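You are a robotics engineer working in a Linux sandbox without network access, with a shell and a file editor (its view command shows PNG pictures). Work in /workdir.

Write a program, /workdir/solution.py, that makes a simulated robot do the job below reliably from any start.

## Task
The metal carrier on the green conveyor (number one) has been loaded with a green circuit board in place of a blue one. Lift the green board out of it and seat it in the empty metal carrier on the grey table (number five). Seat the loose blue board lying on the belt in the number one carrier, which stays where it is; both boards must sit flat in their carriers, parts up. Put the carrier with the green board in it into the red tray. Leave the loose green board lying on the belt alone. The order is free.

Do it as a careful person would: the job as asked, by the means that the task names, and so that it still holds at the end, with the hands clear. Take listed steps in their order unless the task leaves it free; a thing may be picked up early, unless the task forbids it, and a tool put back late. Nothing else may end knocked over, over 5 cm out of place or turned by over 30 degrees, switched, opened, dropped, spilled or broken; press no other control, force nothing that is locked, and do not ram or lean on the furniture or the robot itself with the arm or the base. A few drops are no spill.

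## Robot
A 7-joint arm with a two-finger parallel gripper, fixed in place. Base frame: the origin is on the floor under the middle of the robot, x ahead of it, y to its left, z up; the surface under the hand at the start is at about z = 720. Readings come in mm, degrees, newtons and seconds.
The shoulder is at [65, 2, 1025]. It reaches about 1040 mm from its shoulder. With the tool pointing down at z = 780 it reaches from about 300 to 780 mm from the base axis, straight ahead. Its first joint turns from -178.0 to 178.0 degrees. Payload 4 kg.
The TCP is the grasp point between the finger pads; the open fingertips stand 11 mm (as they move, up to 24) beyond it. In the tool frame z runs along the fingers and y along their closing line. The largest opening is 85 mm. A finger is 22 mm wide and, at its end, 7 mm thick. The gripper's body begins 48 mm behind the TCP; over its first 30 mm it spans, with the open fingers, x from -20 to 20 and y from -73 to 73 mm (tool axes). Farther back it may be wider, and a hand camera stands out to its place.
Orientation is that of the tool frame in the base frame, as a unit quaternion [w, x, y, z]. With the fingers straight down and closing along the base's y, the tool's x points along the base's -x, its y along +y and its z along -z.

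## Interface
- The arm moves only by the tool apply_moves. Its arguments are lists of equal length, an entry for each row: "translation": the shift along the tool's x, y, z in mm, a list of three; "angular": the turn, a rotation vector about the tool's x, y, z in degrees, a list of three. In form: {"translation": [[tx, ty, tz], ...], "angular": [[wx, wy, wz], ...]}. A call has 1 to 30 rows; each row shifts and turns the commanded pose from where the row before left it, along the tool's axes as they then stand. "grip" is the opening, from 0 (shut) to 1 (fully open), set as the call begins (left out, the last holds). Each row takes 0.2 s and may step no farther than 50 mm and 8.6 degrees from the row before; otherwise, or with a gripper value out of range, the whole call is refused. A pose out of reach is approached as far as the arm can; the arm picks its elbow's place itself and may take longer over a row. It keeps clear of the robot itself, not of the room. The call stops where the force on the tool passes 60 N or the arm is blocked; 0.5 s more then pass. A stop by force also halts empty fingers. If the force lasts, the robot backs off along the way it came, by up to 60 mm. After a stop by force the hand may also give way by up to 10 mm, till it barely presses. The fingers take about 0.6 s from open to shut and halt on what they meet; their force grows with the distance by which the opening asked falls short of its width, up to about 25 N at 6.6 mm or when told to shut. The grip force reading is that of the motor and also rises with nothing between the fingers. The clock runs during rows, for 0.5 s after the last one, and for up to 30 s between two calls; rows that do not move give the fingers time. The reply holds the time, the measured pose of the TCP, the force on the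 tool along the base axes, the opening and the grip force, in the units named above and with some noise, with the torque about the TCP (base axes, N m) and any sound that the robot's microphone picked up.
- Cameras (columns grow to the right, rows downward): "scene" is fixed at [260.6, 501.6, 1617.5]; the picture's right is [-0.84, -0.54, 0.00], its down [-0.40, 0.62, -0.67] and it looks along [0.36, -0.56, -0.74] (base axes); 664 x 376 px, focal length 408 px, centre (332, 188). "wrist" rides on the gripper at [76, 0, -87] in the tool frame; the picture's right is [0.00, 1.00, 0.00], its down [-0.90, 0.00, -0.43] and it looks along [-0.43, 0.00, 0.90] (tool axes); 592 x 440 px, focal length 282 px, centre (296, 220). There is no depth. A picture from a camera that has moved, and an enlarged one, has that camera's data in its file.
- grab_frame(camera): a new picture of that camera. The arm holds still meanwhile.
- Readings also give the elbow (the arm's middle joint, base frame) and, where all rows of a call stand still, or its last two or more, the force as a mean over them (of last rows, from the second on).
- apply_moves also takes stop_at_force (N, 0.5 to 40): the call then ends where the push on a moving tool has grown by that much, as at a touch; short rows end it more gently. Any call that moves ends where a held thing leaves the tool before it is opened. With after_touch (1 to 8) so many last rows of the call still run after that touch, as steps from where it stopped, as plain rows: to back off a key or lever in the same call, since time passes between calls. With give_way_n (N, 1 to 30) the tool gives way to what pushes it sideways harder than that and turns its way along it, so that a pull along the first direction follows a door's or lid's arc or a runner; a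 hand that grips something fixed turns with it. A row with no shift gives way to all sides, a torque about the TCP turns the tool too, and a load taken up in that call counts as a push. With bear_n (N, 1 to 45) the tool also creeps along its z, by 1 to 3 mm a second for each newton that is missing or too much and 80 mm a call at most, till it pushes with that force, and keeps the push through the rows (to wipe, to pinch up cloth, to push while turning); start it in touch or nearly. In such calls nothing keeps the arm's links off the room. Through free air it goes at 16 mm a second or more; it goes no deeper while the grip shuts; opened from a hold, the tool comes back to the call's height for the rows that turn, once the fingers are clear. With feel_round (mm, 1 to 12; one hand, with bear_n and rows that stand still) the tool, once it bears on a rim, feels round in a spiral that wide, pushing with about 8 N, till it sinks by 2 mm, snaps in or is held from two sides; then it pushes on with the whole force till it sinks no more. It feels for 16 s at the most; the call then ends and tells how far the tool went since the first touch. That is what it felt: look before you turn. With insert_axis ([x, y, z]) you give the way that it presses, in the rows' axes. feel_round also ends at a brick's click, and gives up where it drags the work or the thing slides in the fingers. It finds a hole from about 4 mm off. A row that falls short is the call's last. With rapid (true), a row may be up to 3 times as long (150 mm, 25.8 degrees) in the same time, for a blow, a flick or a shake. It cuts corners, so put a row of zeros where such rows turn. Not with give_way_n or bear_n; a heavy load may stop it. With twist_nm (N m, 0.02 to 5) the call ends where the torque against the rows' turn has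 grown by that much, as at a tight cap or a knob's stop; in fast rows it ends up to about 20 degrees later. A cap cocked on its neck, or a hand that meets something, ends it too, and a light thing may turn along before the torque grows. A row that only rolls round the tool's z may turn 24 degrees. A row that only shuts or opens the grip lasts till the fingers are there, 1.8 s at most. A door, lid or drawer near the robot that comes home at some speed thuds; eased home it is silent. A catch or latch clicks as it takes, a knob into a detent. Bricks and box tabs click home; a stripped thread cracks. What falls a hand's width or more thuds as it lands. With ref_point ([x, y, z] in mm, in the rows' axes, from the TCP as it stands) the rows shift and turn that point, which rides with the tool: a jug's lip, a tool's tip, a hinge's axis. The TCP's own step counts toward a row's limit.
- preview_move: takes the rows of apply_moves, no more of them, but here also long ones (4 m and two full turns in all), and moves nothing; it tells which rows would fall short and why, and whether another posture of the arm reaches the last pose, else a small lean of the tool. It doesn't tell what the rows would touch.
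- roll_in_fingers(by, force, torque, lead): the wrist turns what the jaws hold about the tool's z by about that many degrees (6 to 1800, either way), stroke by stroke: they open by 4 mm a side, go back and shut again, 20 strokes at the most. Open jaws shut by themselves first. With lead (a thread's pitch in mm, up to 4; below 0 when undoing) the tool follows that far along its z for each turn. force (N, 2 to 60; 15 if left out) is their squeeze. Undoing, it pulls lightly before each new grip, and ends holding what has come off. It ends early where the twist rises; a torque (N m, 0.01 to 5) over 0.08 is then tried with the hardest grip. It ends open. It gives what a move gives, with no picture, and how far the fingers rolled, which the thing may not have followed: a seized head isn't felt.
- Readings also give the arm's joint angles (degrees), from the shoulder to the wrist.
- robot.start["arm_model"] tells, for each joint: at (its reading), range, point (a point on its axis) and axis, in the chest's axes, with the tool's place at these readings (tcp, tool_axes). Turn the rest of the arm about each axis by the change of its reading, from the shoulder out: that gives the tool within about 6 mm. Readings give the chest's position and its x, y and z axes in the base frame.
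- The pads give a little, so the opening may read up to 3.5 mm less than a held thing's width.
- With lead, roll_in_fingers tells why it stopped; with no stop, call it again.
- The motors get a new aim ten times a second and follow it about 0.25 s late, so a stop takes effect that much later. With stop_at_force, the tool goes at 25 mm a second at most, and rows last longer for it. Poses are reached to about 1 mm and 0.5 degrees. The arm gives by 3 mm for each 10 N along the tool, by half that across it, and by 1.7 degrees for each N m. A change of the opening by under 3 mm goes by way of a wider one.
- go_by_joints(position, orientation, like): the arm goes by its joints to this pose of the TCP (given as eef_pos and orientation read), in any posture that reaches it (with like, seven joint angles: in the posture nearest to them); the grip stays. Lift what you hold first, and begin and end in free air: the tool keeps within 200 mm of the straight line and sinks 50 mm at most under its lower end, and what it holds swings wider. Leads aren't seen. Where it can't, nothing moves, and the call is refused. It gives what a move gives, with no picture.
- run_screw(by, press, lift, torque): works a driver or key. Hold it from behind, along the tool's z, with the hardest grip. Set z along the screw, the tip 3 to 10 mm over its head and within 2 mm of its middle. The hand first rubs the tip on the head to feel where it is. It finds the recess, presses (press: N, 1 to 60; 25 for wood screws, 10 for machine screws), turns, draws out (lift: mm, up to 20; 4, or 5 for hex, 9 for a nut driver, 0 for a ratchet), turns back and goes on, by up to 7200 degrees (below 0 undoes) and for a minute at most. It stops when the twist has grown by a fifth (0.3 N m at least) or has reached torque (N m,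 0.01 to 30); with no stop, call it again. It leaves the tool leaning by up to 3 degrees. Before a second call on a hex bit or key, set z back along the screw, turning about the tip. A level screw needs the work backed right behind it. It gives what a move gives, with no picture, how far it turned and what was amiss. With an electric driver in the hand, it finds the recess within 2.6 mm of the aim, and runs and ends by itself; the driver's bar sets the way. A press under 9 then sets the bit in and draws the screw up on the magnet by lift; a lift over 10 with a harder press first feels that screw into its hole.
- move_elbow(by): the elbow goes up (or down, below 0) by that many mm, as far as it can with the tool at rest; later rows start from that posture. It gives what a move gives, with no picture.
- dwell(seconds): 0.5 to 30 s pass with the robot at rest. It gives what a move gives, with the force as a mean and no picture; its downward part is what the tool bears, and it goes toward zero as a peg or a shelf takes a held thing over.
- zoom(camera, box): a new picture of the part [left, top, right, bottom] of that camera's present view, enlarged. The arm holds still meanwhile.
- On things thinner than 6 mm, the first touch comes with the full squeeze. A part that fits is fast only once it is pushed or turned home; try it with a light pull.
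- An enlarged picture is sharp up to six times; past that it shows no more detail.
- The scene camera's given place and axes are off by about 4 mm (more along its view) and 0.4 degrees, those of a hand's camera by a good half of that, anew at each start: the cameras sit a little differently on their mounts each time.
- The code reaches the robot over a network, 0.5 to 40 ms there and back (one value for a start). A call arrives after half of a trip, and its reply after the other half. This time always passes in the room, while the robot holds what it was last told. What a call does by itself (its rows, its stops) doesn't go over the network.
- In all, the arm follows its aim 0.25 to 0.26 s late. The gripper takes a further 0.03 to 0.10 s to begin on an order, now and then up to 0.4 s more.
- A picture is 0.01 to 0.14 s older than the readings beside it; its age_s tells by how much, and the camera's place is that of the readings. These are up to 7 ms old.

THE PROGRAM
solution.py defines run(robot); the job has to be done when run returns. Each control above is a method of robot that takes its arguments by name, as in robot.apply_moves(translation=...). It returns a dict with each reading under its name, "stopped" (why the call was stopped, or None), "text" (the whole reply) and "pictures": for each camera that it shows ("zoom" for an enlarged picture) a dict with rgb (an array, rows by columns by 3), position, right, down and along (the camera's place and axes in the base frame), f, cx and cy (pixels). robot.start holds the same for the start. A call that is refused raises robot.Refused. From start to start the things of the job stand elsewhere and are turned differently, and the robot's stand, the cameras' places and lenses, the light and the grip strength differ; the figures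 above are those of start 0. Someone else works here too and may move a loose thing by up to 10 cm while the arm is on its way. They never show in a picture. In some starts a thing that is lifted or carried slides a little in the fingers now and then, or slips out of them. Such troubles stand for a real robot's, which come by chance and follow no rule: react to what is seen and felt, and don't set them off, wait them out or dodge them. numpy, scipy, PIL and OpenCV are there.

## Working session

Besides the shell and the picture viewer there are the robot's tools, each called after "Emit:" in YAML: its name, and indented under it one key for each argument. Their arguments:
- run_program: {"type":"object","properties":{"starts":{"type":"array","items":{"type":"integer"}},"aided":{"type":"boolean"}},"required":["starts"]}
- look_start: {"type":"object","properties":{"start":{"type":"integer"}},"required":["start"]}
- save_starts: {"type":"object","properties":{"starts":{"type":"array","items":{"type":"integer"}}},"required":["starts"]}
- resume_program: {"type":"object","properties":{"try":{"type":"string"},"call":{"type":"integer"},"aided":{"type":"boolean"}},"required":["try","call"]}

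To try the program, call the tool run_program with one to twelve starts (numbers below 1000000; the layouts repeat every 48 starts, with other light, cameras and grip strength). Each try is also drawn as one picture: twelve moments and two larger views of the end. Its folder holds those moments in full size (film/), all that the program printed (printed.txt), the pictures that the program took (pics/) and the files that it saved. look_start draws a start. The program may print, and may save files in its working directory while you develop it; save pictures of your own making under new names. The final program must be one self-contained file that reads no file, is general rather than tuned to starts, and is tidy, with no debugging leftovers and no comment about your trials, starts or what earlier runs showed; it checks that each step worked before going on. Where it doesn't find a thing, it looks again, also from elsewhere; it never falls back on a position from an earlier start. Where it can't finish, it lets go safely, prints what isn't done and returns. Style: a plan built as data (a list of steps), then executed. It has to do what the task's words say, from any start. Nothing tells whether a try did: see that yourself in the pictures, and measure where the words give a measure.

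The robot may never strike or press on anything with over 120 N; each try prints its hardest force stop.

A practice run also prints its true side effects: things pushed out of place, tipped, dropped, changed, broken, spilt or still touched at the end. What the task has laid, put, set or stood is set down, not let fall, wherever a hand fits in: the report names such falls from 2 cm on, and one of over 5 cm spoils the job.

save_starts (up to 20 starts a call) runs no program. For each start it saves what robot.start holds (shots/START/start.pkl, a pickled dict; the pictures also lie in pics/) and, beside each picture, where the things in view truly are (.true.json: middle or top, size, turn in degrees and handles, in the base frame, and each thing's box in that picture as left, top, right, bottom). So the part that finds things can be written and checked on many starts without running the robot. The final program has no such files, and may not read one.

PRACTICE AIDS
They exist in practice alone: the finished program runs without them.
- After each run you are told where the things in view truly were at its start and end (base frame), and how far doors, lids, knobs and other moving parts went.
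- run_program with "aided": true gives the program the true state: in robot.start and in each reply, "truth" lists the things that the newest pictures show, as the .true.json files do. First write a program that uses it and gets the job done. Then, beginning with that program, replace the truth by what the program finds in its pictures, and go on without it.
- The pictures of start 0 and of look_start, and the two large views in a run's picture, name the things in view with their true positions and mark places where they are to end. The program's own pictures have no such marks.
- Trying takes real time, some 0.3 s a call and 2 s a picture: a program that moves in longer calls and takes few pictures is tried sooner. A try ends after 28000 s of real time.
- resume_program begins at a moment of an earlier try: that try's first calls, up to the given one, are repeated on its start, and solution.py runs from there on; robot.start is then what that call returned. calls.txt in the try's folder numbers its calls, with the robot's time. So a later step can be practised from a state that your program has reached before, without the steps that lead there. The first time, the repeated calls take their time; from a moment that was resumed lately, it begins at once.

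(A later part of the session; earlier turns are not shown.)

```bash
cd /workdir && cat src/f_arm.py src/c_cell.py
```

```text
# ---------------------------------------------------------------- moving


    """The step did not work, and may be tried anew."""


class Lost(Exception):
    """The step cannot be done."""


def raised(pose, height):
    return shift(z=height) @ pose


def leg(start, goal, pace, reach=True):
    """Poses from start to goal, easing in and out. The hand turns by way of its outward heading."""
    swing = off_radial(goal) - off_radial(start) + wrap(angle_of(wrist_of(goal)) - angle_of(wrist_of(start)))
    if abs(swing) > 270:
        swing = wrap(swing)
    unswung = goal.copy()
    unswung[:3, :3] = (turn(z=-swing) @ goal)[:3, :3]
    turning = np.hypot(swing, np.linalg.norm(twist(inv(start) @ unswung)))
    length = max(np.linalg.norm((goal - start)[:3, 3]) / pace, turning / min(7.5, 2 + pace / 5))
    rows = int(np.ceil(1.57 * length - 1e-6))
    poses = []
    for share in (1 - np.cos(np.linspace(0, np.pi, rows + 1)[1:])) / 2:
        pose = between(start, unswung, share)
        pose[:3, :3] = (turn(z=share * swing) @ pose)[:3, :3]
        poses.append(within_reach(pose) if reach else pose)
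    return poses


Stance = namedtuple('Stance', 'joints tool jacobian elbow')


class Chain:
    """Foresees how the joints follow the hand: they turn as little as they can at each step."""

    def __init__(self, start):
        self.model = start['arm_model']
        self.chest = framed(start['chest position'], start['chest axes'])

    def stance(self, joints):
        link, points, axes = self.chest, [], []
        for angle, point, axis in zip(np.subtract(joints, self.model['at']), self.model['point'], self.model['axis']):
            points.append(put(link, point))
            axes.append(link[:3, :3] @ axis)
            link = link @ shift(*point) @ turn(*np.multiply(axis, angle)) @ shift(*np.negative(point))
        tool = link @ framed(self.model['tcp'], self.model['tool_axes'])
        jacobian = np.hstack([np.cross(axes, tool[:3, 3] - points) / 1000, axes]).T
        return Stance(np.array(joints), tool, jacobian, points[3][2])

    def step(self, stance, tool):
        error = np.r_[np.degrees((tool - stance.tool)[:3, 3] / 1000), twist(tool @ inv(stance.tool))]
        damped = stance.jacobian @ stance.jacobian.T + 1e-5 * np.eye(6)
        return self.stance(stance.joints + stance.jacobian.T @ np.linalg.solve(damped, error))

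    def comfort(self, stance, poses=()):
        """1 or more if the joints keep off their ends, the wrist stays bent and the elbow high along the poses."""
        stances = list(itertools.accumulate(poses, self.step, initial=stance))
        joints = np.array([each.joints for each in stances])
        room = np.array(self.model['range'])[:, 1] - np.abs(joints)
        return min(1.25, np.delete(room, 3, axis=1).min() / 15, joints[:, 5].min() / 22,
                   (min(each.elbow for each in stances) - 1000) / 50)

    def swivels(self, stance, sense):
        """Stances with the hand at rest and the elbow ever higher (sense 1) or lower (sense -1)."""
        rest = stance.tool
        for _ in range(14):
            free = 10 * np.linalg.svd(stance.jacobian)[2][-1]
            stance = max((self.step(self.stance(stance.joints + way), rest) for way in (free, -free)),
                         key=lambda each: sense * each.elbow)
            yield stance


class Arm:
    """The robot's controls, in poses of the base frame. tool is the measured pose, aim the commanded one."""

    def __init__(self, robot):
        self.robot, self.chain = robot, Chain(robot.start)
        self.note(robot.start)
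        self.aim = self.tool

    def note(self, reply):
        self.tool = shift(*reply['eef_pos'])
        self.tool[:3, :3] = Rotation.from_quat(np.roll(reply['orientation'], -1)).as_matrix()
        self.opening, self.joints, self.stopped = reply['grip_width'], reply['joint angles'], reply['stopped']
        self.burden = -reply['contact_force'][2]

    def follow(self, poses, **options):
        """A row to each pose in turn, till something stops the arm."""
        self.stopped = None
        while poses and not self.stopped:
            last, rows = self.aim, []
            while poses and len(rows) < 30:
                row = inv(last) @ poses[0]
                excess = max(np.linalg.norm(row[:3, 3]) / 48, np.linalg.norm(twist(row)) / 8.3)
                if excess > 1:
                    row = between(np.eye(4), row, 1 / np.ceil(excess))
                else:
                    poses = poses[1:]
                rows.append(row)
                last = last @ row
            self.note(self.robot.apply_moves(translation=[row[:3, 3].tolist() for row in rows],
                                             angular=[twist(row).tolist() for row in rows], **options))
            miss = np.linalg.norm((self.tool - last)[:3, 3])
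            self.aim = self.tool if self.stopped or miss > 2.5 else between(last, self.tool, 0.3)
            if not self.stopped and miss > 25:
                self.stopped = 'the arm fell short'

    def set_elbow(self, poses):
        """Raise or lower the elbow where that lets the arm follow the poses in more comfort."""
        for _ in range(2):
            now = self.chain.stance(self.joints)
            comfort = self.chain.comfort(now, poses)
            if comfort >= 1:
                return
            merit, rise = max((self.chain.comfort(other, poses) - abs(other.elbow - now.elbow) / 2000,
                               other.elbow - now.elbow)
                              for sense in (1, -1) for other in self.chain.swivels(now, sense))
            if merit < comfort + 0.15:
                return
            self.note(self.robot.move_elbow(by=float(rise)))

    def grip(self, opening):
        self.note(self.robot.apply_moves(translation=[[0, 0, 0]] * 3, angular=[[0, 0, 0]] * 3,
                                         grip=float(np.clip(opening / WIDEST, 0, 1))))

    def swing_to(self, tool):
        """Go by the joints, into the posture with the elbow up and a little to the left."""
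        like = [35 + angle_of(tool[:2, 3]), 20, 60, 90, -20, 80, 20]
        orientation = np.roll(Rotation.from_matrix(tool[:3, :3]).as_quat(), 1)
        self.note(self.robot.go_by_joints(position=tool[:3, 3].tolist(), orientation=orientation.tolist(),
                                          like=[float(angle) for angle in like]))
        self.aim = self.tool


# ---------------------------------------------------------------- ways to hold the parts

Grip = namedtuple('Grip', 'tool width merit')
SPREAD, SLACK, EASED = 14, 8, 3.3


def pinch(x, y, z, heading, lean, width, merit):
    """A grip about a point of a part, with the fingertips' lowest edge at the point's height."""
    sine, cosine = np.sin(np.radians(lean)), np.cos(np.radians(lean))
    ahead = np.sign(lean) * (FINGER_HALF * cosine - 3) if abs(lean) > 15 else 0
    place = flat(x, y, z + FINGER_HALF * abs(sine), heading) @ shift(ahead)
    return Grip(place @ aimed(0, lean) @ shift(z=-fingertip(width)), width, merit)


BY_ROWS = [pinch(0.5, y, 1.5, heading, lean, 54, 1 - abs(y) / 70 - abs(lean - 25) / 100)
           for heading in (-90, 90) for lean in range(20, 50, 5) for y in (0, -11, 11, -21, 21)]
BY_END = [pinch(-4.2, 40.1, 3.4, heading, lean, 6, 0.8 - abs(lean - 25) / 100)
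          for heading in (0, 180) for lean in (-40, -30, -20, -10, 0, 10, *range(20, 55, 5))]
BY_ONE_ROW = [pinch(x, y, 3.4, heading, lean, 6, 0.6 - abs(lean - 25) / 100)
              for heading in (-90, 90) for lean in (-20, -5, 10, 25, 35, 45)
              for x, y in ((24.5, -17), (24.5, 1.5), (24.5, 26), (-23.5, -19.5), (-23.5, 3.6))]
BY_ROW_ENDS = [pinch(x, y, 2.0, heading, lean, width, 0.5 - abs(lean - 30) / 100)
               for x, y, width, heading, lean in (
                   (-24.5, -0.2, 71, 0, 30), (-22.5, -0.2, 71, 0, 35), (-21, -0.2, 71, 0, 45), (27, 2, 70, 0, 30),
                   (26, 2, 70, 180, 40), (24.5, 2, 70, 180, 45), (24, 2, 70, 180, 50), (-24, -0.2, 71, 180, 30))]
ANY_BOARD_GRIP = BY_ROWS + BY_END + BY_ONE_ROW + BY_ROW_ENDS
BY_EDGES = [pinch(0, y, 2, heading, lean, 62, 1 - abs(y) / 70 - abs(lean - 10) / 100)
            for heading in (-90, 90) for lean in (-20, -5, 10, 25, 40) for y in (0, -12, 12, -25, 25)]
FOR_TURNING = [pinch(0, -30 * side, 2, 90 * side, 55, 62, 1.0) for side in (-1, 1)]
BY_WALLS = [pinch(0, y, 6, heading, lean, 68, (1 - abs(y) / 50 - abs(lean) / 150) * (1 if lean >= 0 else 0.4))
            for heading in (-90, 90) for lean in (-25, -12, 0, 12, 25) for y in (0, -15, 15, -28, 28)]
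BY_ONE_WALL = [pinch(x, y, 8, heading, lean, 2, 0.5 - abs(y) / 150 - lean / 150)
               for heading in (-90, 90) for lean in (0, 25) for x in (-33, 33) for y in (0, -18, 18)]


# ---------------------------------------------------------------- the hand (tool frame) and the arm's reach

SHOULDER, WRIST_BACK = np.array([60.0, 0.0, 1025.0]), 309.5
WIDEST, FINGER_HALF = 85.0, 11.0
EYE_TILT = 25.5


def fingertip(opening):
    """How far the fingertips stand beyond the TCP."""
    return np.sqrt(57.15 ** 2 - (opening / 2 - 5) ** 2) - 32.15


def finger_parts(opening):
    inner, tip = opening / 2, fingertip(opening)
    one = [np.vstack([cuboid((-11, 11), (inner, inner + 7), [tip]),
                      cuboid((-11, 11), (inner, inner + 14), [tip - 38])]),
           cuboid((-13, 13), (inner, inner + 31), (tip - 52, tip - 36)),
           np.vstack([cuboid((-19, 19), (inner, inner + 14), [tip - 44]), cuboid((-19, 19), (7, 22), [-76])]),
           np.vstack([cuboid((-13, 13), (inner + 19, inner + 31), [tip - 44]), cuboid((-13, 13), (40, 70), [-80])])]
    palm = np.vstack([cuboid((-16, 16), (-22, 22), [-47]), cuboid((-16, 16), (-42, 42), [-78])])
    return one + [part * (1, -1, 1) for part in one] + [palm]


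BODY_PARTS = [cuboid((-38, 38), (-42, 42), (-135, -98)), cuboid((-52, -29), (-17, 17), (-116, -78)),
              cuboid((64, 102), (-17, 17), (-112, -78)), cuboid((35, 78), (-46, 46), (-160, -135)),
              cuboid((-45, 45), (-45, 45), (-250, -170)), cuboid((-65, 65), (-65, 65), (-370, -250))]


def skin(parts, pitch=9.0):
    """Points over convex parts that are given by their corners."""
    points = np.vstack([np.linspace(a, b, int(np.linalg.norm(a - b) / pitch) + 2)
                        for part in parts for a, b in itertools.combinations(part, 2)])
    return np.vstack([*parts, points[np.unique(points // pitch, axis=0, return_index=True)[1]]])


@lru_cache(maxsize=None)
def hand_points(opening):
    return skin(finger_parts(opening) + BODY_PARTS)


@lru_cache(maxsize=None)
def tip_points(opening):
    ends = cuboid((-FINGER_HALF, FINGER_HALF), (opening / 2, opening / 2 + 7), fingertip(opening) - np.array([0, 12]))
    return skin([ends, ends * (1, -1, 1)], 1.2)


def aimed(heading, lean):
    """Fingers down, leaning towards the heading, with the camera on that side."""
    return turn(z=heading) @ turn(y=-lean) @ turn(x=180)


def wrist_of(tool):
    return tool[:3, 3] - WRIST_BACK * tool[:3, 2] - SHOULDER


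def heading_of(tool):
    return angle_of(tool[:2, 1]) + 90


def off_radial(tool):
    return wrap(heading_of(tool) - angle_of(wrist_of(tool)))


def within_reach(tool, near=310.0, far=727.0):
    """The pose, shifted on the level towards or away from the shoulder as far as the arm needs."""
    wrist = wrist_of(tool)
    out = np.hypot(*wrist[:2])
    fitting = np.clip(out, *np.sqrt(np.maximum(np.square([near, far]) - wrist[2] ** 2, 280 ** 2)))
    return shift(*(wrist[:2] * (fitting / out - 1))) @ tool


def arm_ease(tool):
    """1 where the arm stands at ease, 0 at its limits, less beyond them."""
    stretch = np.linalg.norm(wrist_of(tool))
    return min(1.0, (725 - stretch) / 20, (stretch - 310) / 40, (125 - abs(off_radial(tool))) / 25)


# ---------------------------------------------------------------- the cell
# Its frame lies under the emergency stop, x towards the conveyor. A block is: x, y, its two sizes, yaw, top.

TABLE, BELT, YELLOW_LINE, STOP_CAP = 720.0, 850.0, -154.0, 803.0
ZONES = {TABLE: ((-400, 0), (-820, -50)), BELT: ((165, 335), (-850, 330))}
BANKS = {TABLE: (-330, -60), BELT: (200, 300)}
NEAR_CLAMP = [(123, -530, 66, 70, 45, 892), (157, -559, 38, 46, 0, 880), (145, -475, 48, 104, 0, 864),
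              (120, -495, 24, 24, 0, 914), (148, -528, 24, 24, 0, 914)]
FAR_CLAMP = [(372, -228, 66, 70, 45, 892), (324, -202, 42, 46, 0, 880), (358, -273, 88, 96, 0, 864),
             (378, -244, 75, 26, -42, 914), (375, -138, 54, 78, 0, 877)]
FURNITURE = ([(4.5, -459, 8, 750, 0, 822), (-45, 169, 204, 446, 0, 793), (0, 0, 48, 48, 0, 815),
              (27, -850, 45, 50, 0, 1400), (-190, -875, 410, 60, 0, 1100),
              (98, -100, 78, 1500, 0, 897), (146, -100, 20, 1500, 0, 854), (400, -100, 112, 1500, 0, 854)]
             + [(x, y + along, *rest) for along in (0, 500) for x, y, *rest in NEAR_CLAMP]
             + [(x, y + along, *rest) for along in (0, -500) for x, y, *rest in FAR_CLAMP])
CARRIER_PARTS = ([(x, 0, 2, 100, 0, SEAT + POCKET) for x in (-33, 33)]
                 + [(0, y, 13, 2, 0, SEAT + POCKET) for y in (-49, 49)]
                 + [(x, y, 8, 8, 0, SEAT) for x, y in mirrored(27, 42)])
LOW_AIR = [(-200, -100, 400, 1500, 0, TABLE + 25), (250, -100, 190, 1500, 0, BELT + 5)]


def blocks_at(pose, blocks):
    blocks = np.array(blocks, float)
    blocks[:, :2] = put(pose, blocks[:, :3] * (1, 1, 0))[:, :2]
    blocks[:, 4] += yaw_of(pose)
    blocks[:, 5] += pose[2, 3]
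    return blocks


def solid(model):
    x, y, z = model.size
    if model is TRAY:
        return ([(side * (x / 2 - 2), 0, 4, y, 0, z) for side in (-1, 1)]
                + [(0, side * (y / 2 - 2), x, 4, 0, z) for side in (-1, 1)])
    return [(0, 0, x, y, 0, z)]


def gaps(points, block):
    """How far the points lie outside a block, along each of its axes."""
    x, y, sx, sy, yaw, top = block
    local = ((points[:, 0] - x) + 1j * (points[:, 1] - y)) * np.exp(-1j * np.radians(yaw))
    return np.array([abs(local.real) - sx / 2, abs(local.imag) - sy / 2, points[:, 2] - top])


def clearance(points, blocks, enough):
    """The least distance from the points to the blocks, counted up to what is enough."""
    least = enough
    for block in blocks:
        low = points[points[:, 2] < block[-1] + least]
        if len(low):
            least = min(least, np.sqrt((np.maximum(gaps(low, block), 0) ** 2).sum(0).min()))
    return least


def sinking(points, blocks):
    """How far the points have to rise to be out of the blocks."""
    outside = np.hstack([gaps(points, block) for block in blocks])
    return np.max(-outside[2, (outside[:2] < 0.7).all(0)], initial=0)
```

```bash
cd /workdir && cat mkres.py t10.py t3.py ed.py lg.sh; cat src/b_models.py; ./lg.sh 027_start71 | tail -60
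```

```text
import pickle,subprocess,sys
import numpy as np
subprocess.run(['python3','build.py'])
st=pickle.load(open('shots/38/start.pkl','rb'))
am={k:np.asarray(v).tolist() for k,v in st['arm_model'].items()}
d=pickle.load(open('runs/020_start86/L14.pkl','rb'));m=(np.linalg.inv(d['given'])@d['pose']).tolist()
open('solution.py','a').write(f'''
_init=Job.__init__
def _i2(s,robot):
    robot.start=dict(robot.start)
    robot.start.setdefault('arm_model',{am!r})
    robot.start['pictures']=robot.grab_frame(camera='wrist')['pictures']
    _init(s,robot)
    s.layout.cell=flat(595,235,0,0);s.mount=np.array({m!r});s.calibrated=True
    s.poses.update(green=flat(546.6,-83.6,721,-90),one=flat(853,-84,850,-90),five=flat(445.5,39.6,720,29.9),tray=flat(445,-150,720,-87.8),blue=flat(860,109,851,-143.3),spare=flat(832,-411,851,-82))
    s.astray.add('green')
Job.__init__=_i2
''')
print('ok')
from dev import *
import lines,sys
def G(c):
    if not c.grip: return '0'
    t=c.grip.tool;return f"{c.score:.2f}/w{c.grip.width}L{tilt_of(t):.0f}m{c.grip.merit:.2f}"
rng=np.random.default_rng(0)
for s in map(int,sys.argv[1:]):
    o,a=lines.frame(s);D=lines.things(s);L=Layout(flat(*o,0,a),{})
    for n,z in (('blue',851),('five',720),('tray',720)): L.poses[n]=flat(*D[n][0][:2],z,D[n][1])
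    L.poses['one']=flat(*D['green'][0][:2],850,D['green'][1])
    n='green back'
    if s==38:
        v,d=rv('runs/020_start86/L18.pkl');p=locate(v,BACK,flat(477,-50,745,-176))[1];L.poses['five']=flat(444,42,720,30)
    else:
        while True:
            p=flat(L.cell[0,3]+rng.uniform(-170,-60),L.poses['one'][1,3]+rng.uniform(-150,150),720,rng.uniform(0,360))
            if clearance(put(p,skin([outline(BOARD)])),L.blocks(),5)>3: break
    L.poses[n]=p;t=time.time();f=L.handiness(n);out=f"{s} {P(p)} h {f:.2f}"
    if f<HANDY/2:
        c=L.choose(n,L.takes(n,BY_EDGES),L.handy_spots(n));out+=f" -> {G(c)}"
        if c.grip: L.poses[n]=c.target;out+=f" {P(c.target)} h {L.handiness(n):.2f}"
    print(out,f"{time.time()-t:.1f}s",flush=True)
from dev import *
import lines,sys
for s in map(int,sys.argv[1:]):
    o,a=lines.frame(s);D=lines.things(s);L=Layout(flat(*o,0,a),{})
    for n,z in (('green',873),('blue',851),('five',720),('tray',720)): L.poses[n]=flat(*D[n][0][:2],z,D[n][1])
    L.poses['one']=L.poses['green']@shift(z=-23)
    def G(c):
        if not c.grip: return '0'
        t=c.grip.tool;return f"{c.score:.2f}/w{c.grip.width}L{tilt_of(t):.0f}m{c.grip.merit:.2f}"
    t=time.time();f=L.handiness('five');out=f"{s} five {f:.2f}"
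    if f<HANDY:
        c=L.choose('five',L.takes('five',BY_WALLS+BY_ONE_WALL),L.handy_spots('five'));out+=f" -> {G(c)}"
        if c.grip: out+=f" d{apart(c.target,L.poses['five']):.0f}";L.poses['five']=c.target
    c=L.choose('green',L.takes('green',BY_ROWS),L.seats('green'));out+=f" seat {G(c)}"
    L.poses['green']=c.target
    c=L.choose('five',L.takes('five',BY_WALLS),L.tray_places('five'));out+=f" tray {G(c)}"
    if c.grip: e=inv(L.poses['tray'])@c.target;out+=f" {e[0,3]:.0f},{e[1,3]:.0f},{yaw_of(e)%180:.0f}"
    f=L.handiness('blue');out+=f" | blue {f:.2f}"
    if f<HANDY:
        c=L.choose('blue',L.takes('blue',ANY_BOARD_GRIP),L.handy_spots('blue'));out+=f" -> {G(c)}"
        if c.grip: out+=f" d{apart(c.target,L.poses['blue']):.0f} t{wrap(yaw_of(c.target)-yaw_of(L.poses['blue'])):.0f}";L.poses['blue']=c.target
    out+=f" seat {G(L.choose('blue',L.takes('blue',BY_ROWS),L.seats('blue')))} {time.time()-t:.1f}s"
    print(out,flush=True)
def sub(f,a,b,n=1):
    f='/workdir/src/'+f;s=open(f).read(); assert s.count(a)>=1,(f,a); assert n==0 or s.count(a)==n,(f,a,s.count(a)); open(f,'w').write(s.replace(a,b))
#!/bin/bash
# condensed log
f=$(ls -d runs/$1* | head -1)/log.txt
sed -e "s/{'stop_at_force': \([0-9]*\)}/s\1/; s/{'grip': \([0-9.]\{1,4\}\)[0-9]*}/G\1/; s/stopped in row \([0-9]*\): the force on the tool changed.*/TOUCH\1/; s/, /,/g; s/^ *//" $f | sed -n "${2:-1},${3:-9999}p"
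# ---------------------------------------------------------------- the parts
# A part's frame lies in the middle of its underside. An edge is a row of: a point, the normal
# towards the brighter side, and the direction from which the edge can be seen.

UP = np.array([0.0, 0.0, 1.0])
Model = namedtuple('Model', 'edges tone signed size period grain likely sure slack freedom spans',
                   defaults=(6, (1.5, 1.0, 0.6, 0.5)))


def rectangle(x, y, z, sx, sy, bright=1, facing=0, pitch=1.5, corner=0.4, fewest=2):
    rows = []
    for nx, ny, depth, length in (1, 0, sx, sy), (-1, 0, sx, sy), (0, 1, sy, sx), (0, -1, sy, sx):
        half, out = length / 2 - corner, np.array([nx, ny, 0.0])
        for run in np.linspace(-half, half, max(fewest, round(2 * half / pitch))):
            point = (x, y, z) + out * depth / 2 + (ny * run, nx * run, 0)
            rows.append([*point, *(-bright * out), *(facing * out if facing else UP)])
    return np.array(rows)


def circle(x, y, z, diameter, bright=1, pitch=1.0):
    angles = np.linspace(0, 2 * np.pi, round(np.pi * diameter / pitch), endpoint=False)
    out = np.column_stack([np.cos(angles), np.sin(angles), 0 * angles])
    return np.hstack([(x, y, z) + out * diameter / 2, -bright * out, 0 * out + UP])


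def mirrored(x, y):
    return list(itertools.product((-x, x), (-y, y)))


SOCKETS = ([(-23.5, y, 5.8, 9.65) for y in (-31, -19.45, -7.9, 3.6, 17.2, 30.5)]
           + [(24.5, y, 5.8, 22.15) for y in (-22, 1.55, 26)]
           + [(-9.5, 40.1, 9.65, 5.8), (1, 40.1, 9.65, 5.8), (-3, -40, 7.25, 5.8)])
CHIPS = [(6, 22, 3.9, 10.2), (-5, 13, 3.9, 6.2), (-15, 10, 3.9, 6.2), (9, 10.5, 3.9, 6.2)]
BOARD_EDGES = np.vstack(
    [rectangle(x, y, 11, sx, sy) for x, y, sx, sy in SOCKETS]
    + [rectangle(x, y, 11, sx - 1.6, sy - 1.6, -1) for x, y, sx, sy in SOCKETS]
    + [rectangle(x, y, 3.2, sx, sy, -1) for x, y, sx, sy in CHIPS]
    + [circle(x, y, 1.6, 5.4, pitch=0.6) for x, y in mirrored(27.5, 43.5)]
    + [rectangle(1, -3, 3.2, 9.2, 9.2), circle(12, -37, 11, 13, -1)])
BACK_EDGES = np.vstack([rectangle(0, 0, 11, 62, 94)] + [circle(x, y, 11, 5.4, -1) for x, y in mirrored(27.5, 43.5)])
RIM_EDGES = np.vstack([rectangle(x, 0, 26, 2, 100, pitch=2, fewest=6) for x in (-33, 33)]
                      + [rectangle(0, y, 26, 12.8, 2, pitch=0.7) for y in (-49, 49)])
POST_EDGES = np.vstack([circle(x, y, 23, 8) for x, y in mirrored(27, 42)])
TRAY_EDGES = np.vstack([rectangle(0, 0, 34, 159.5, 119, facing=-1, pitch=3, corner=9),
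                        rectangle(0, 0, 1, 159, 118, facing=1, pitch=3, corner=9)])

BOARD = Model(BOARD_EDGES, (1, 0, 0), True, (62, 94, 12), 360, grain=1.25, likely=0.15, sure=0.55, slack=0.2)
BACK = Model(BACK_EDGES, (-1.8, 0.9, 0.9), True, (62, 94, 12), 180, grain=2.5, likely=0.35, sure=0.62, slack=0.3,
             spans=(6, 4, 2, 1, 0.6))
CARRIER = Model(np.vstack([RIM_EDGES, POST_EDGES]), (0.3, 0.4, 0.3), False, (68, 100, 26), 180,
                grain=1.6, likely=0.33, sure=0.7, slack=0.25)
RIM = CARRIER._replace(edges=RIM_EDGES)
TRAY = Model(TRAY_EDGES, (1, -0.5, -0.5), True, (160, 120, 35), 180, grain=2.5, likely=0.55, sure=0.85, slack=1.2,
             freedom=3, spans=(5, 3, 3))
PINS, PRINT, SEAT, POCKET, TRAY_FLOOR = 1.0, 2.4, 23.0, 3.0, 4.0


def outline(model):
    x, y, z = model.size
    return cuboid((-x / 2, x / 2), (-y / 2, y / 2), (0, z))


def underside(model):
    return outline(model)[::2]


given up for now: no better place for the overturned green board can be reached
seat the blue board in carrier one
PICK blue w54 m1.00 at (831.1 12.8 851.0 y45.4 t0.0) tips 1.5 tool (830.3 14.4 875.8 y135.4 t25.0)
#120 t236 n3 G1.0 [781.7,-35.4,931.2] F[0.1,-0.3,0.3] g85.1 q[5,57,48,51,-64,78,79]  
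#121 t241 n20  [808.5,33.1,934.8] F[0.6,-0.8,0.2] g85.1 q[29,68,77,41,-52,78,-34]  
L33 board q0.82 (830.7 13.0 851.6 y45.3 t0.2) from (831.1 12.8 851.0 y45.4 t0.0) s3.2
#123 t242 n3 G0.8 [808.5,33.2,935.1] F[0.0,-0.5,0.2] g68.0 q[29,68,77,40,-52,78,-35]  
#124 t243 n3  [831.2,13.3,912.1] F[0.0,-0.4,-0.3] g68.0 q[24,71,76,34,-53,78,-37]  
#125 t245 n7 s5 [830.0,14.9,889.1] F[0.3,-0.2,-0.4] g68.0 q[25,72,75,37,-53,75,-36]  
#126 t247 n5 s5 [829.9,15.3,875.0] F[0.5,-0.2,0.5] g68.0 q[26,74,76,39,-56,74,-34]  
#127 t248 n1 s5 [830.0,15.0,876.0] F[-0.7,-0.2,0.5] g68.0 q[26,74,76,39,-56,74,-34]  
#128 t249 n3 G0.0 [830.0,15.0,876.2] F[-1.0,0.2,0.1] g53.7 q[26,74,76,39,-56,74,-34]  
#129 t251 n7  [829.2,14.4,885.6] F[-1.2,0.3,-0.4] g53.7 q[26,73,76,38,-55,74,-34]  
#130 t253 n12  [826.3,-1.0,931.9] F[0.4,0.3,-0.9] g0.4 q[25,65,71,48,-57,69,-4] stopped in row 8: the held thing left the tool; the commande 
#131 t255 n8  [826.4,-1.7,963.3] F[0.2,0.3,0.0] g0.4 q[24,63,71,45,-56,72,-6]  
#132 t257 n3 G1.0 [826.4,-1.6,963.4] F[-0.5,0.6,-0.6] g85.2 q[24,63,71,45,-56,72,-6]  
did not work: the blue board slipped out of the fingers
find what has slipped
#133 t258 n3  [798.0,7.3,935.6] F[0.2,0.2,0.4] g85.2 q[31,62,72,59,-58,65,0]  
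L34 board q0.10 (823.9 -7.7 849.4 y75.4 t1.5) from (827.6 -2.6 851.0 y66.4 t0.0) s3.2
PRINT q0.80 (828.2 10.2 851.2 y47.9 t0.0)
have the green board parts up
given up for now: no better place for the overturned green board can be reached
seat the blue board in carrier one
PICK blue w54 m1.00 at (828.2 10.2 851.0 y47.9 t0.0) tips 1.5 tool (827.3 11.8 875.8 y137.9 t25.0)
#135 t260 n3 G1.0 [798.1,7.3,935.6] F[-0.7,0.3,-0.3] g85.2 q[31,62,72,59,-58,65,0]  
#136 t262 n5  [804.9,28.5,936.1] F[0.6,-0.1,0.1] g85.2 q[30,67,77,45,-53,75,-30]  
L35 board q0.81 (828.1 10.3 851.4 y47.9 t0.2) from (828.2 10.2 851.0 y47.9 t0.0) s3.2
#138 t263 n3 G0.8 [804.9,28.6,936.0] F[-0.7,-1.0,-0.8] g68.2 q[30,67,77,45,-53,75,-30]  
#139 t264 n3  [827.8,10.4,911.9] F[0.0,-0.2,-0.3] g68.2 q[25,70,75,38,-54,75,-31]  
#140 t266 n7 s5 [826.7,11.4,889.9] F[0.0,-1.2,-0.8] g68.2 q[26,71,74,41,-54,72,-30]  
#141 t268 n5 s5 [827.2,11.5,876.4] F[-0.2,0.9,0.6] g68.2 q[27,73,76,42,-56,71,-30]  
#142 t269 n3 G0.0 [827.1,11.8,876.6] F[-1.0,0.1,-0.7] g53.5 q[27,73,76,43,-56,71,-30]  
#143 t271 n7  [826.9,12.0,886.0] F[0.5,-0.7,0.4] g53.5 q[27,72,76,42,-55,72,-30]  
#144 t274 n11  [823.2,-23.5,964.8] F[1.4,1.1,0.5] g53.5 q[18,58,62,51,-60,69,27]  
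L36 carrier q0.80 (852.4 -149.5 850.4 y-90.0 t0.1) from (852.6 -149.4 850.0 y-90.1 t0.0) s3.0
#146 t276 n8  [850.4,-148.9,923.6] F[-0.2,0.9,-1.1] g53.5 q[2,65,58,38,-64,70,32]  
L37 board q0.76 (852.8 -150.0 898.7 y89.8 t0.5) from (852.3 -149.3 898.0 y90.0 t0.3) s3.2
INHAND True [-0.69 -0.47  0.66] [ 0.08  0.57 -0.18]
#148 t278 n7 s5 [850.9,-149.4,904.3] F[0.6,0.4,-0.6] g53.5 q[2,66,59,39,-65,69,33]  
L38 board q0.76 (853.0 -150.0 879.6 y89.9 t0.2) from (853.1 -150.3 879.3 y89.9 t0.3) s3.5
INHAND True [0.38 0.05 0.3 ] [-0.07 -0.06  0.02]
L39 rim q0.97 (852.8 -149.4 850.0 y-90.0 t0.0) from (852.4 -149.8 850.0 y-90.0 t0.0) s2.9
#150 t279 n1 s5 [850.8,-149.5,903.1] F[-0.4,0.0,-0.4] g53.5 q[2,67,59,40,-66,69,33]  
#151 t282 n16 s3 [851.3,-149.0,898.2] F[0.1,0.5,0.9] g53.5 q[2,67,58,40,-66,69,34] TOUCH13
#152 t284 n3 G0.66 [850.5,-149.9,898.6] F[-0.2,-0.3,1.0] g57.5 q[2,67,58,40,-66,68,34]  
#153 t285 n3  [850.5,-148.9,903.2] F[-0.1,-0.1,-0.2] g57.2 q[2,66,58,40,-65,69,34]  
#154 t286 n3 G0.79 [850.4,-149.0,903.2] F[-0.2,0.7,-0.5] g67.0 q[2,66,58,40,-65,69,34]  
#155 t289 n10  [850.9,-149.9,938.6] F[-0.8,0.3,-0.2] g67.0 q[0,65,58,35,-64,73,30]  
#156 t290 n3  [822.1,-152.8,957.6] F[-0.6,0.0,-0.5] g67.0 q[4,60,58,46,-62,71,36]  
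L40 board q0.78 (852.3 -150.8 873.0 y90.5 t0.2) from (853.4 -149.6 873.5 y89.9 t0.2) s3.2
L41 rim q0.93 (851.2 -151.8 850.0 y90.4 t0.0) from (852.3 -150.8 850.0 y90.5 t0.0) s2.9
have the green board parts up
given up for now: no better place for the overturned green board can be reached
#158 t293 n10  [822.1,-152.5,1017.4] F[-0.7,0.6,-0.6] g67.0 q[1,58,61,36,-62,78,31]  
NOT DONE: have the green board parts up
NOT DONE: seat the green board in carrier five
NOT DONE: put carrier five into the red tray
NOT DONE: inspect the work
cpu 73
```

View /workdir/runs/027_start71/film.png

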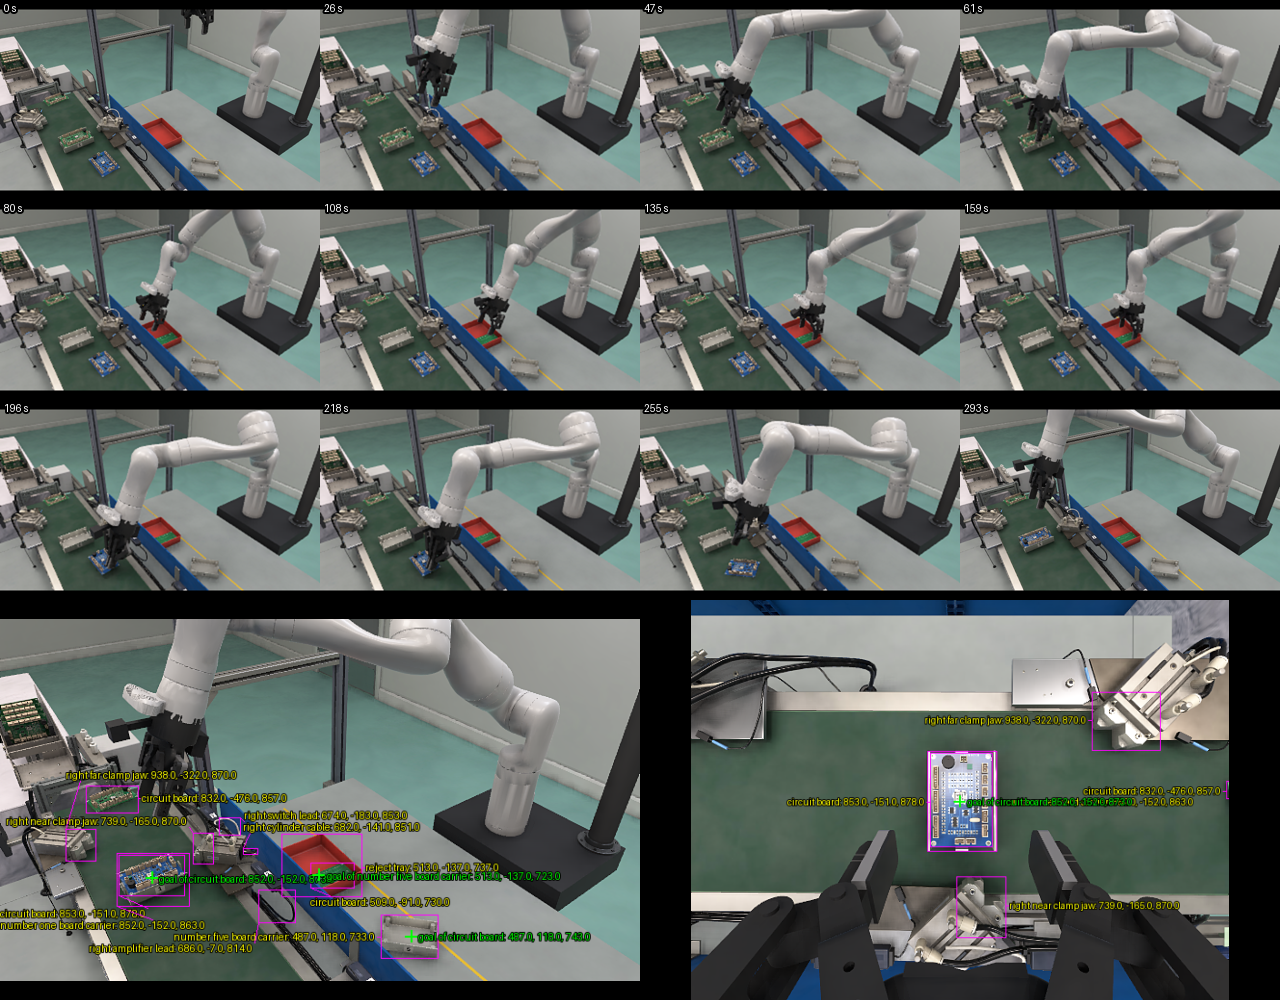

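```bash
cd /workdir && ./lg.sh 027_start71 1 110 | cut -c1-170; cat src/z_dev.py | head -70; cat src/a_geo.py
```

```text
find the cell
ease the arm
#1 t9 n0  [465.2,-0.4,1070.1] F[-0.2,0.1,0.0] g84.8 q[42,12,53,93,-11,75,12]  
find the parts
#2 t11 n4  [481.1,-12.4,1016.1] F[-0.5,-0.5,-0.1] g84.8 q[37,17,51,98,-16,66,18]  
sweep 68 720.0 ['0.58(486.6 113.3 720.0 y45.0 t0.0)','0.34(510.6 -163.5 720.0 y90.0 t0.0)','0.31(499.4 314.9 720.0 y-90.0 t0.0)']
L1 carrier q0.91 (486.1 114.7 717.3 y43.8 t0.2) from (486.6 113.3 720.0 y45.0 t0.0) s2.7
sweep 160 720.0 ['0.98(511.9 -130.6 720.0 y-90.0 t0.0)','0.61(526.9 -260.6 720.0 y0.0 t0.0)','0.55(504.4 -80.6 720.0 y-90.0 t0.0)']
L2 tray q0.93 (512.3 -131.5 720.0 y-91.9 t0.0) from (511.9 -130.6 720.0 y-90.0 t0.0) s2.5
#6 t16 n14  [754.9,-60.5,1048.4] F[-0.7,0.1,0.4] g84.8 q[13,40,43,60,-37,65,26]  
sweep 62 851.0 ['0.33(817.2 -7.8 851.0 y5.5 t0.0)','0.19(860.9 -94.0 851.0 y-90.0 t0.0)','0.17(807.2 -151.5 851.0 y-109.1 t0.0)']
sweep 62 873.0 ['0.37(852.1 -151.5 873.0 y-90.0 t0.0)','0.20(910.8 -227.8 873.0 y0.0 t0.0)','0.16(850.8 -90.3 873.0 y90.0 t0.0)']
L3 board q0.74 (853.4 -151.7 870.6 y-90.1 t0.3) from (852.1 -151.5 873.0 y-90.0 t0.0) s3.2
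sweep 62 851.0 ['0.33(817.2 -7.8 851.0 y5.5 t0.0)','0.19(860.9 -94.0 851.0 y-90.0 t0.0)','0.17(807.2 -151.5 851.0 y-109.1 t0.0)']
sweep 62 873.0 ['0.37(852.1 -151.5 873.0 y-90.0 t0.0)','0.20(910.8 -227.8 873.0 y0.0 t0.0)','0.16(850.8 -90.3 873.0 y90.0 t0.0)']
L4 board q0.78 (817.5 -7.8 848.4 y4.3 t0.2) from (817.2 -7.8 851.0 y5.5 t0.0) s4.0
sweep 62 851.0 ['0.33(817.2 -7.8 851.0 y5.5 t0.0)','0.19(860.9 -94.0 851.0 y-90.0 t0.0)','0.17(807.2 -151.5 851.0 y-109.1 t0.0)']
L5 board q0.14 (860.8 -93.6 854.8 y-89.9 t2.9) from (860.9 -94.0 851.0 y-90.0 t0.0) s3.3
L6 board q0.09 (797.2 -140.6 853.6 y-99.7 t1.9) from (807.2 -151.5 851.0 y-109.1 t0.0) s3.0
calibrate the hand camera
#12 t45 n9  [821.4,-169.9,956.7] F[-0.2,-0.4,0.5] g84.8 q[-14,59,26,37,-50,73,64]  
L7 board q0.76 (854.3 -150.4 870.5 y-90.1 t0.1) from (852.8 -150.8 873.0 y-90.0 t0.0) s2.8
#14 t48 n10  [817.5,-143.6,958.3] F[0.1,0.5,0.4] g84.8 q[7,52,44,59,-46,51,24]  
L8 board q0.76 (853.3 -151.4 870.1 y-90.1 t0.1) from (852.8 -150.8 873.0 y-90.0 t0.0) s3.0
#16 t50 n10  [830.1,-121.3,957.5] F[0.6,1.0,-0.5] g84.8 q[16,65,63,38,-37,70,-35]  
L9 board q0.69 (851.8 -151.3 870.2 y-90.1 t0.1) from (852.8 -150.8 873.0 y-90.0 t0.0) s2.9
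seat the green board in carrier five
PICK green w54 m1.00 at (852.6 -149.4 873.0 y-90.1 t0.0) tips 3.0 tool (850.8 -149.9 899.3 y179.9 t25.0)
#18 t52 n3 G1.0 [830.1,-121.1,957.7] F[0.0,0.7,-0.3] g84.8 q[16,64,63,38,-37,70,-35]  
#19 t55 n12  [824.3,-150.8,958.0] F[-0.1,0.0,0.8] g84.8 q[-1,56,40,44,-45,65,31]  
L10 board q0.80 (852.7 -149.5 873.0 y-90.1 t0.0) from (852.6 -149.4 873.0 y-90.1 t0.0) s3.2
#21 t56 n3 G0.8 [824.3,-150.8,958.0] F[0.1,-0.1,-0.3] g68.5 q[-1,56,40,44,-45,65,31]  
#22 t58 n3  [850.9,-149.5,934.7] F[-0.1,0.1,-0.1] g68.5 q[-3,62,40,36,-45,67,27]  
#23 t60 n7 s5 [851.5,-149.6,914.2] F[-0.7,-0.3,0.5] g68.5 q[-2,63,41,38,-47,64,28]  
#24 t61 n5 s5 [850.8,-149.6,899.8] F[0.9,0.5,-0.2] g68.5 q[-1,63,40,40,-48,62,30]  
#25 t63 n3 G0.0 [850.7,-149.9,899.7] F[-0.3,-0.1,-1.2] g53.8 q[-1,63,40,40,-48,62,30]  
#26 t65 n7  [850.7,-150.1,909.6] F[0.7,0.7,-0.6] g53.8 q[-2,63,40,39,-47,64,29]  
#27 t68 n0 {'by': -27.572325829066358} [851.2,-149.6,909.3] F[-0.4,-0.3,-0.1] g53.8 q[-1,63,42,39,-48,64,29]  
#28 t70 n0 {'by': -17.52632701173252} [851.1,-149.6,908.8] F[-0.6,0.0,-0.6] g53.8 q[1,65,52,39,-58,67,31]  
#29 t73 n30  [584.8,-152.1,959.6] F[-1.0,0.0,-0.3] g0.0 q[17,30,57,103,-54,48,64] stopped in row 16: the held thing left the tool; the command heard: thud
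#30 t75 n8  [586.7,-152.7,988.9] F[0.5,-0.2,0.5] g0.0 q[19,28,59,100,-50,52,60]  
#31 t77 n3 G1.0 [586.8,-152.7,988.9] F[-0.1,-0.1,0.2] g85.0 q[19,28,59,100,-50,52,60]  
did not work: the green board slipped out of the fingers
find what has slipped
#32 t80 n10  [559.9,-152.6,804.7] F[-0.3,-0.2,0.0] g85.0 q[3,41,38,116,-87,33,100]  
L11 board q0.04 (573.8 -137.8 722.8 y-94.1 t2.1) from (586.9 -151.7 721.0 y-90.1 t0.0) s3.3
PRINT q0.00 
#34 t82 n5  [559.2,-152.8,884.4] F[0.7,0.2,0.1] g85.0 q[9,32,46,113,-66,37,81]  
sweep 62 721.0 ['0.18(571.7 -124.1 721.0 y0.0 t0.0)','0.14(467.9 -87.8 721.0 y-180.0 t0.0)','0.14(571.7 -174.1 721.0 y0.0 t0.0)']
sweep 62 743.0 ['0.17(571.5 -110.5 743.0 y0.0 t0.0)','0.15(571.5 -169.2 743.0 y0.0 t0.0)','0.12(480.3 -115.5 743.0 y-180.0 t0.0)']
L12 board q0.11 (572.9 -125.3 717.9 y0.0 t10.4) from (571.7 -124.1 721.0 y0.0 t0.0) s4.3
PRINT q0.00 
L13 board q0.12 (572.4 -122.7 741.2 y0.0 t4.8) from (571.5 -110.5 743.0 y0.0 t0.0) s4.3
PRINT q0.00 
L14 board q0.03 (600.0 -152.1 723.0 y-92.4 t3.3) from (586.9 -151.7 721.0 y-90.1 t0.0) s3.3
PRINT q0.00 
L15 board q0.03 (576.8 -239.6 722.2 y-85.4 t1.2) from (586.9 -226.7 721.0 y-90.1 t0.0) s3.3
PRINT q0.00 
L16 board q0.06 (587.6 -80.5 723.8 y-81.5 t2.0) from (586.9 -76.7 721.0 y-90.1 t0.0) s3.3
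PRINT q0.00 
L17 board q0.04 (525.0 -155.6 718.7 y-92.5 t3.3) from (511.9 -151.7 721.0 y-90.1 t0.0) s3.2
PRINT q0.00 
L18 board q0.08 (521.3 -234.3 721.7 y-93.1 t4.5) from (511.9 -226.7 721.0 y-90.1 t0.0) s3.2
PRINT q0.00 
L19 board q0.14 (513.3 -82.3 719.7 y-92.6 t0.7) from (511.9 -76.7 721.0 y-90.1 t0.0) s3.2
PRINT q0.00 
L20 board q0.02 (649.0 -161.3 719.5 y-99.9 t2.2) from (661.9 -151.7 721.0 y-90.1 t0.0) s3.2
PRINT q0.00 
L21 board q0.02 (649.1 -228.5 719.9 y-80.3 t2.1) from (661.9 -226.7 721.0 y-90.1 t0.0) s3.2
PRINT q0.00 
L22 board q0.03 (675.3 -77.7 716.6 y-90.7 t7.4) from (661.9 -76.7 721.0 y-90.1 t0.0) s3.2
PRINT q0.00 
sweep 62 720.0 ['0.58(506.7 -92.9 720.0 y84.7 t0.0)','0.36(581.7 -170.4 720.0 y0.0 t0.0)','0.34(499.2 -242.9 720.0 y-90.0 t0.0)']
sweep 62 735.0 ['0.57(510.7 -98.0 735.0 y84.7 t0.0)','0.33(508.2 -240.5 735.0 y-90.0 t0.0)','0.32(580.7 -183.0 735.0 y0.0 t0.0)']
sweep 62 750.0 ['0.51(514.7 -103.1 750.0 y84.7 t0.0)','0.33(494.7 -150.6 750.0 y0.0 t0.0)','0.31(514.7 -238.1 750.0 y-90.0 t0.0)']
L23 back q0.96 (508.6 -85.7 724.7 y86.6 t0.9) from (506.7 -92.9 720.0 y84.7 t0.0) s3.2
did not work: the green board has turned over
find what has slipped
#49 t99 n0 {'by': -21.70769488041128} [559.4,-152.1,883.7] F[-0.2,0.0,-0.2] g85.0 q[17,38,60,114,-74,47,85]  
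#50 t100 n6  [517.6,-88.1,810.9] F[0.5,0.3,-0.1] g85.0 q[28,42,56,129,-100,35,94]  
L24 back q0.95 (508.7 -85.4 724.6 y86.6 t0.6) from (508.6 -85.7 724.7 y86.6 t0.9) s3.1
have the green board parts up
PICK green back w62 m0.17 at (508.6 -85.4 724.0 y86.6 t0.0) tips 2.0 tool (505.3 -85.2 746.4 y176.6 t10.0)
#52 t108 n3 G1.0 [517.9,-88.2,811.2] F[0.3,0.9,-0.5] g85.0 q[28,42,56,129,-100,35,94]  
#53 t110 n5  [499.9,-87.4,816.0] F[0.0,-0.5,-0.3] g85.0 q[29,46,63,116,-65,49,67]  
L25 back q0.95 (508.7 -85.6 724.5 y86.6 t0.7) from (508.6 -85.4 724.0 y86.6 t0.0) s3.3
#55 t112 n3 G0.89 [499.9,-87.3,816.1] F[0.4,0.5,-0.3] g76.4 q[28,46,63,116,-65,49,68]  
#56 t113 n4  [506.0,-85.9,781.5] F[-0.4,-0.2,0.5] g76.4 q[26,50,58,116,-70,46,72]  
#57 t115 n7 s5 [504.2,-85.5,759.9] F[0.4,-0.9,-0.9] g76.4 q[24,52,56,117,-75,44,76]  
#58 t116 n5 s5 [504.1,-86.1,747.0] F[-0.6,0.3,1.1] g76.4 q[23,53,54,117,-78,44,78]  
#59 t117 n1 s5 [504.2,-85.9,747.2] F[0.7,-0.2,0.1] g76.4 q[23,53,54,117,-78,44,78]  
#60 t118 n1 s5 [505.0,-84.9,746.2] F[-1.2,0.0,0.1] g76.4 q[23,53,54,117,-78,43,78]  
#61 t124 n3 G0.0 [505.1,-85.2,746.7] F[-0.4,0.2,0.4] g64.5 q[24,53,54,117,-77,43,77]  
#62 t125 n3 G0.89 [505.0,-85.4,746.7] F[-0.3,0.0,0.0] g76.8 q[24,53,54,117,-77,43,77]  
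#63 t128 n10  [504.9,-85.8,780.8] F[0.1,0.5,-0.2] g76.8 q[26,49,58,116,-70,45,72]  
did not work: the fingers did not close on the overturned green board
have the green board parts up
PICK green back w62 m0.11 at (508.6 -85.6 724.0 y86.6 t0.0) tips 2.0 tool (505.3 -85.4 746.4 y176.6 t10.0)
#64 t135 n3 G1.0 [504.8,-85.9,780.8] F[-0.2,0.1,0.7] g85.2 q[26,49,58,116,-70,45,72]  
#65 t136 n4  [502.6,-87.1,815.9] F[0.5,-0.8,-0.3] g85.2 q[28,46,62,116,-64,48,67]  
L26 back q0.96 (508.6 -87.6 724.3 y86.8 t0.5) from (508.6 -85.6 724.0 y86.6 t0.0) s3.3
#67 t138 n3 G0.89 [502.6,-87.1,815.8] F[-0.2,0.0,-1.2] g76.2 q[28,46,62,116,-64,48,67]  
#68 t139 n4  [505.2,-87.6,782.2] F[-0.2,0.2,-0.4] g76.2 q[26,50,59,116,-70,46,72]  
#69 t141 n7 s5 [505.5,-87.8,760.9] F[-0.5,-0.4,-1.4] g76.2 q[24,52,56,117,-74,44,75]  
#70 t143 n5 s5 [504.5,-87.3,746.4] F[1.3,-0.4,0.3] g76.2 q[23,53,54,117,-77,43,77]  
#71 t144 n1 s5 [504.5,-87.2,746.6] F[-0.2,1.0,-0.5] g76.2 q[23,53,54,117,-77,43,77]  
#72 t144 n1 s5 [505.7,-86.1,745.8] F[-0.7,0.0,0.0] g76.2 q[23,53,54,117,-77,43,77]  
#73 t145 n1 s5 [504.7,-87.1,745.8] F[0.0,0.6,-1.2] g76.2 q[22,53,53,117,-78,43,79]  
#74 t151 n3 G0.0 [504.8,-87.0,746.1] F[0.5,-0.6,0.1] g64.7 q[22,53,53,117,-78,43,78]  
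#75 t152 n3 G0.89 [504.8,-87.0,746.1] F[-0.1,0.7,0.0] g76.6 q[22,53,53,117,-78,43,78]  


# ======== DEV LOGGING ========
import pickle as _pk, time as _tm
def _P(p): return f"({p[0,3]:.1f} {p[1,3]:.1f} {p[2,3]:.1f} y{wrap(yaw_of(p)):.1f} t{tilt_of(p):.1f})"
_n=[0]
import builtins as _b
_log=None
def print(*a):
    _b.print(*a,file=_log)
    if str(a[0]).startswith(('  did','  giv','NOT','could')): _b.print(*a)
class _Proxy:
    def __init__(s,r): s._r=r; s.start=r.start; s.Refused=r.Refused; s.k=0
    def __getattr__(s,name):
        f=getattr(s._r,name)
        def g(**kw):
            s.k+=1
            r=f(**kw)
            if name in('apply_moves','go_by_joints','move_elbow'):
                ex={k:v for k,v in kw.items() if k in('grip','stop_at_force','by')}
                snd=[l for l in r['text'].split('\n') if l.split(':')[0] not in('clock','eef_pos','orientation','contact_force','torque','grip_width','grip_force','joint angles','elbow','chest position','chest axes',"joints allow a turn about the tool's z of") and 'mean' not in l and not l.startswith('stopped')]
                print(f"    #{s.k} t{r['clock']:.0f} n{len(kw.get('translation',[]))} {ex or ''} {r['eef_pos']} F{r['contact_force']} g{r['grip_width']} q{[round(a) for a in r['joint angles']]} {(r['stopped'] or '')[:60]} {' '.join(snd)[:150]}")
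            return r
        return g
_locate=locate
def locate(view,model,guess,*a,**k):
    q,p=_locate(view,model,guess,*a,**k);_n[0]+=1
    nm={BOARD.size:'board',CARRIER.size:'carrier' if len(model.edges)>len(RIM_EDGES) else 'rim',TRAY.size:'tray'}[model.size] if model is not BACK else 'back'
    print(f"    L{_n[0]} {nm} q{q:.2f} {_P(p)} from {_P(guess)} s{view.scale(p):.1f}")
    _pk.dump(dict(rgb=view.rgb,given=view.given,pose=view.pose,f=view.f,centre=view.centre,free=view.free>0,model=nm,guess=guess,res=p,q=q,a=a,k=k),open(f'L{_n[0]}.pkl','wb'))
    return q,p
_fit=fit
def fit(view,model,pose,*a,**k):
    q,p=_fit(view,model,pose,*a,**k)
    if model is RIM:
        _n[0]+=1;print(f"    L{_n[0]} rim q{q:.2f} {_P(p)} from {_P(pose)} s{view.scale(p):.1f}")
        _pk.dump(dict(rgb=view.rgb,given=view.given,pose=view.pose,f=view.f,centre=view.centre,free=view.free>0,model='rim',guess=pose,res=p,q=q,a=a,k=k),open(f'L{_n[0]}.pkl','wb'))
    return q,p
_lr=locate_rim
def locate_rim(view,pose):
    q,p=_lr(view,pose)
    _n[0]+=1;print(f"    L{_n[0]} rim q{q:.2f} {_P(p)} from {_P(pose)} s{view.scale(p):.1f}")
    _pk.dump(dict(rgb=view.rgb,given=view.given,pose=view.pose,f=view.f,centre=view.centre,free=view.free>0,model='rim',guess=pose,res=p,q=q,a=(),k={}),open(f'L{_n[0]}.pkl','wb'))
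    return q,p
_lbp=locate_by_print
def locate_by_print(view,*a):
    q,p=_lbp(view,*a);print(f"    PRINT q{q:.2f} {_P(p) if q else ''}");return q,p
_sweep=sweep
def sweep(view,model,guess,reach,swing,grain,allowed=None):
    r=_sweep(view,model,guess,reach,swing,grain,allowed)
    if allowed: print('    sweep',model.size[0],guess[2,3].round(),[f"{s:.2f}{_P(p)}" for s,p in r])
    return r
_pick=Job.pick
def _pk2(s,name,grip):
    print(f"    PICK {name} w{grip.width} m{grip.merit:.2f} at {_P(s.poses[name])} tips {put(grip.tool,tip_points(grip.width))[:,2].min():.1f} tool {_P(s.poses[name]@grip.tool)}");return _pick(s,name,grip)
Job.pick=_pk2
_cal=Job.calibrate
def _c2(s):
    _cal(s);print('    MOUNT',s.mount[:3,3].round(2),twist(s.mount).round(2))
Job.calibrate=_c2
_rl=Job.regard_load
def _r2(s,*x):
    a=s.grip.tool;r=_rl(s,*x);d=a@inv(s.grip.tool);print('    INHAND',r,d[:3,3].round(2),twist(d).round(2));return r
Job.regard_load=_r2
_run=run
def run(robot):
    global _log
    _log=open('log.txt','w',buffering=1);t=_tm.process_time();_run(_Proxy(robot));print('cpu',round(_tm.process_time()-t))
"""Swap the green board in carrier one for the blue one; put the green one, in carrier five, into the red tray.

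The hand camera finds the cell and the parts by their edges. PLAN, at the end, lists the steps, each with a test of
whether it is done; run takes the first open step again and again, so that what has slipped or moved is made good.
"""
import contextlib
import itertools
from collections import namedtuple
from functools import lru_cache, partial

import cv2
import numpy as np
from scipy import fft
from scipy.optimize import least_squares
from scipy.spatial.transform import Rotation

# ---------------------------------------------------------------- poses (4 x 4, mm and degrees)


def shift(x=0.0, y=0.0, z=0.0):
    pose = np.eye(4)
    pose[:3, 3] = x, y, z
    return pose


def turn(x=0.0, y=0.0, z=0.0):
    pose = np.eye(4)
    pose[:3, :3] = cv2.Rodrigues(np.radians([x, y, z], dtype=float))[0]
    return pose


def flat(x, y, z, yaw):
    return shift(x, y, z) @ turn(z=yaw)


def framed(origin, axes):
    pose = shift(*origin)
    pose[:3, :3] = np.transpose(axes)
    return pose


def inv(pose):
    return np.linalg.inv(pose)


def put(pose, points):
    return np.asarray(points, float) @ pose[:3, :3].T + pose[:3, 3]


def angle_of(vector):
    return np.degrees(np.arctan2(vector[1], vector[0]))


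def yaw_of(pose):
    return angle_of(pose[:2, 1]) - 90


def tilt_of(pose):
    return np.degrees(np.arccos(min(1.0, abs(pose[2, 2]))))


def wrap(angle, period=360):
    return (angle + period / 2) % period - period / 2


def twist(pose):
    return Rotation.from_matrix(pose[:3, :3]).as_rotvec(degrees=True)


def apart(a, b):
    return np.linalg.norm(a[:2, 3] - b[:2, 3])


def between(a, b, share):
    pose = a @ turn(*(share * twist(inv(a) @ b)))
    pose[:3, 3] = a[:3, 3] + share * (b[:3, 3] - a[:3, 3])
    return pose


def cuboid(x, y, z):
    return np.array(list(itertools.product(x, y, z)), float)
```

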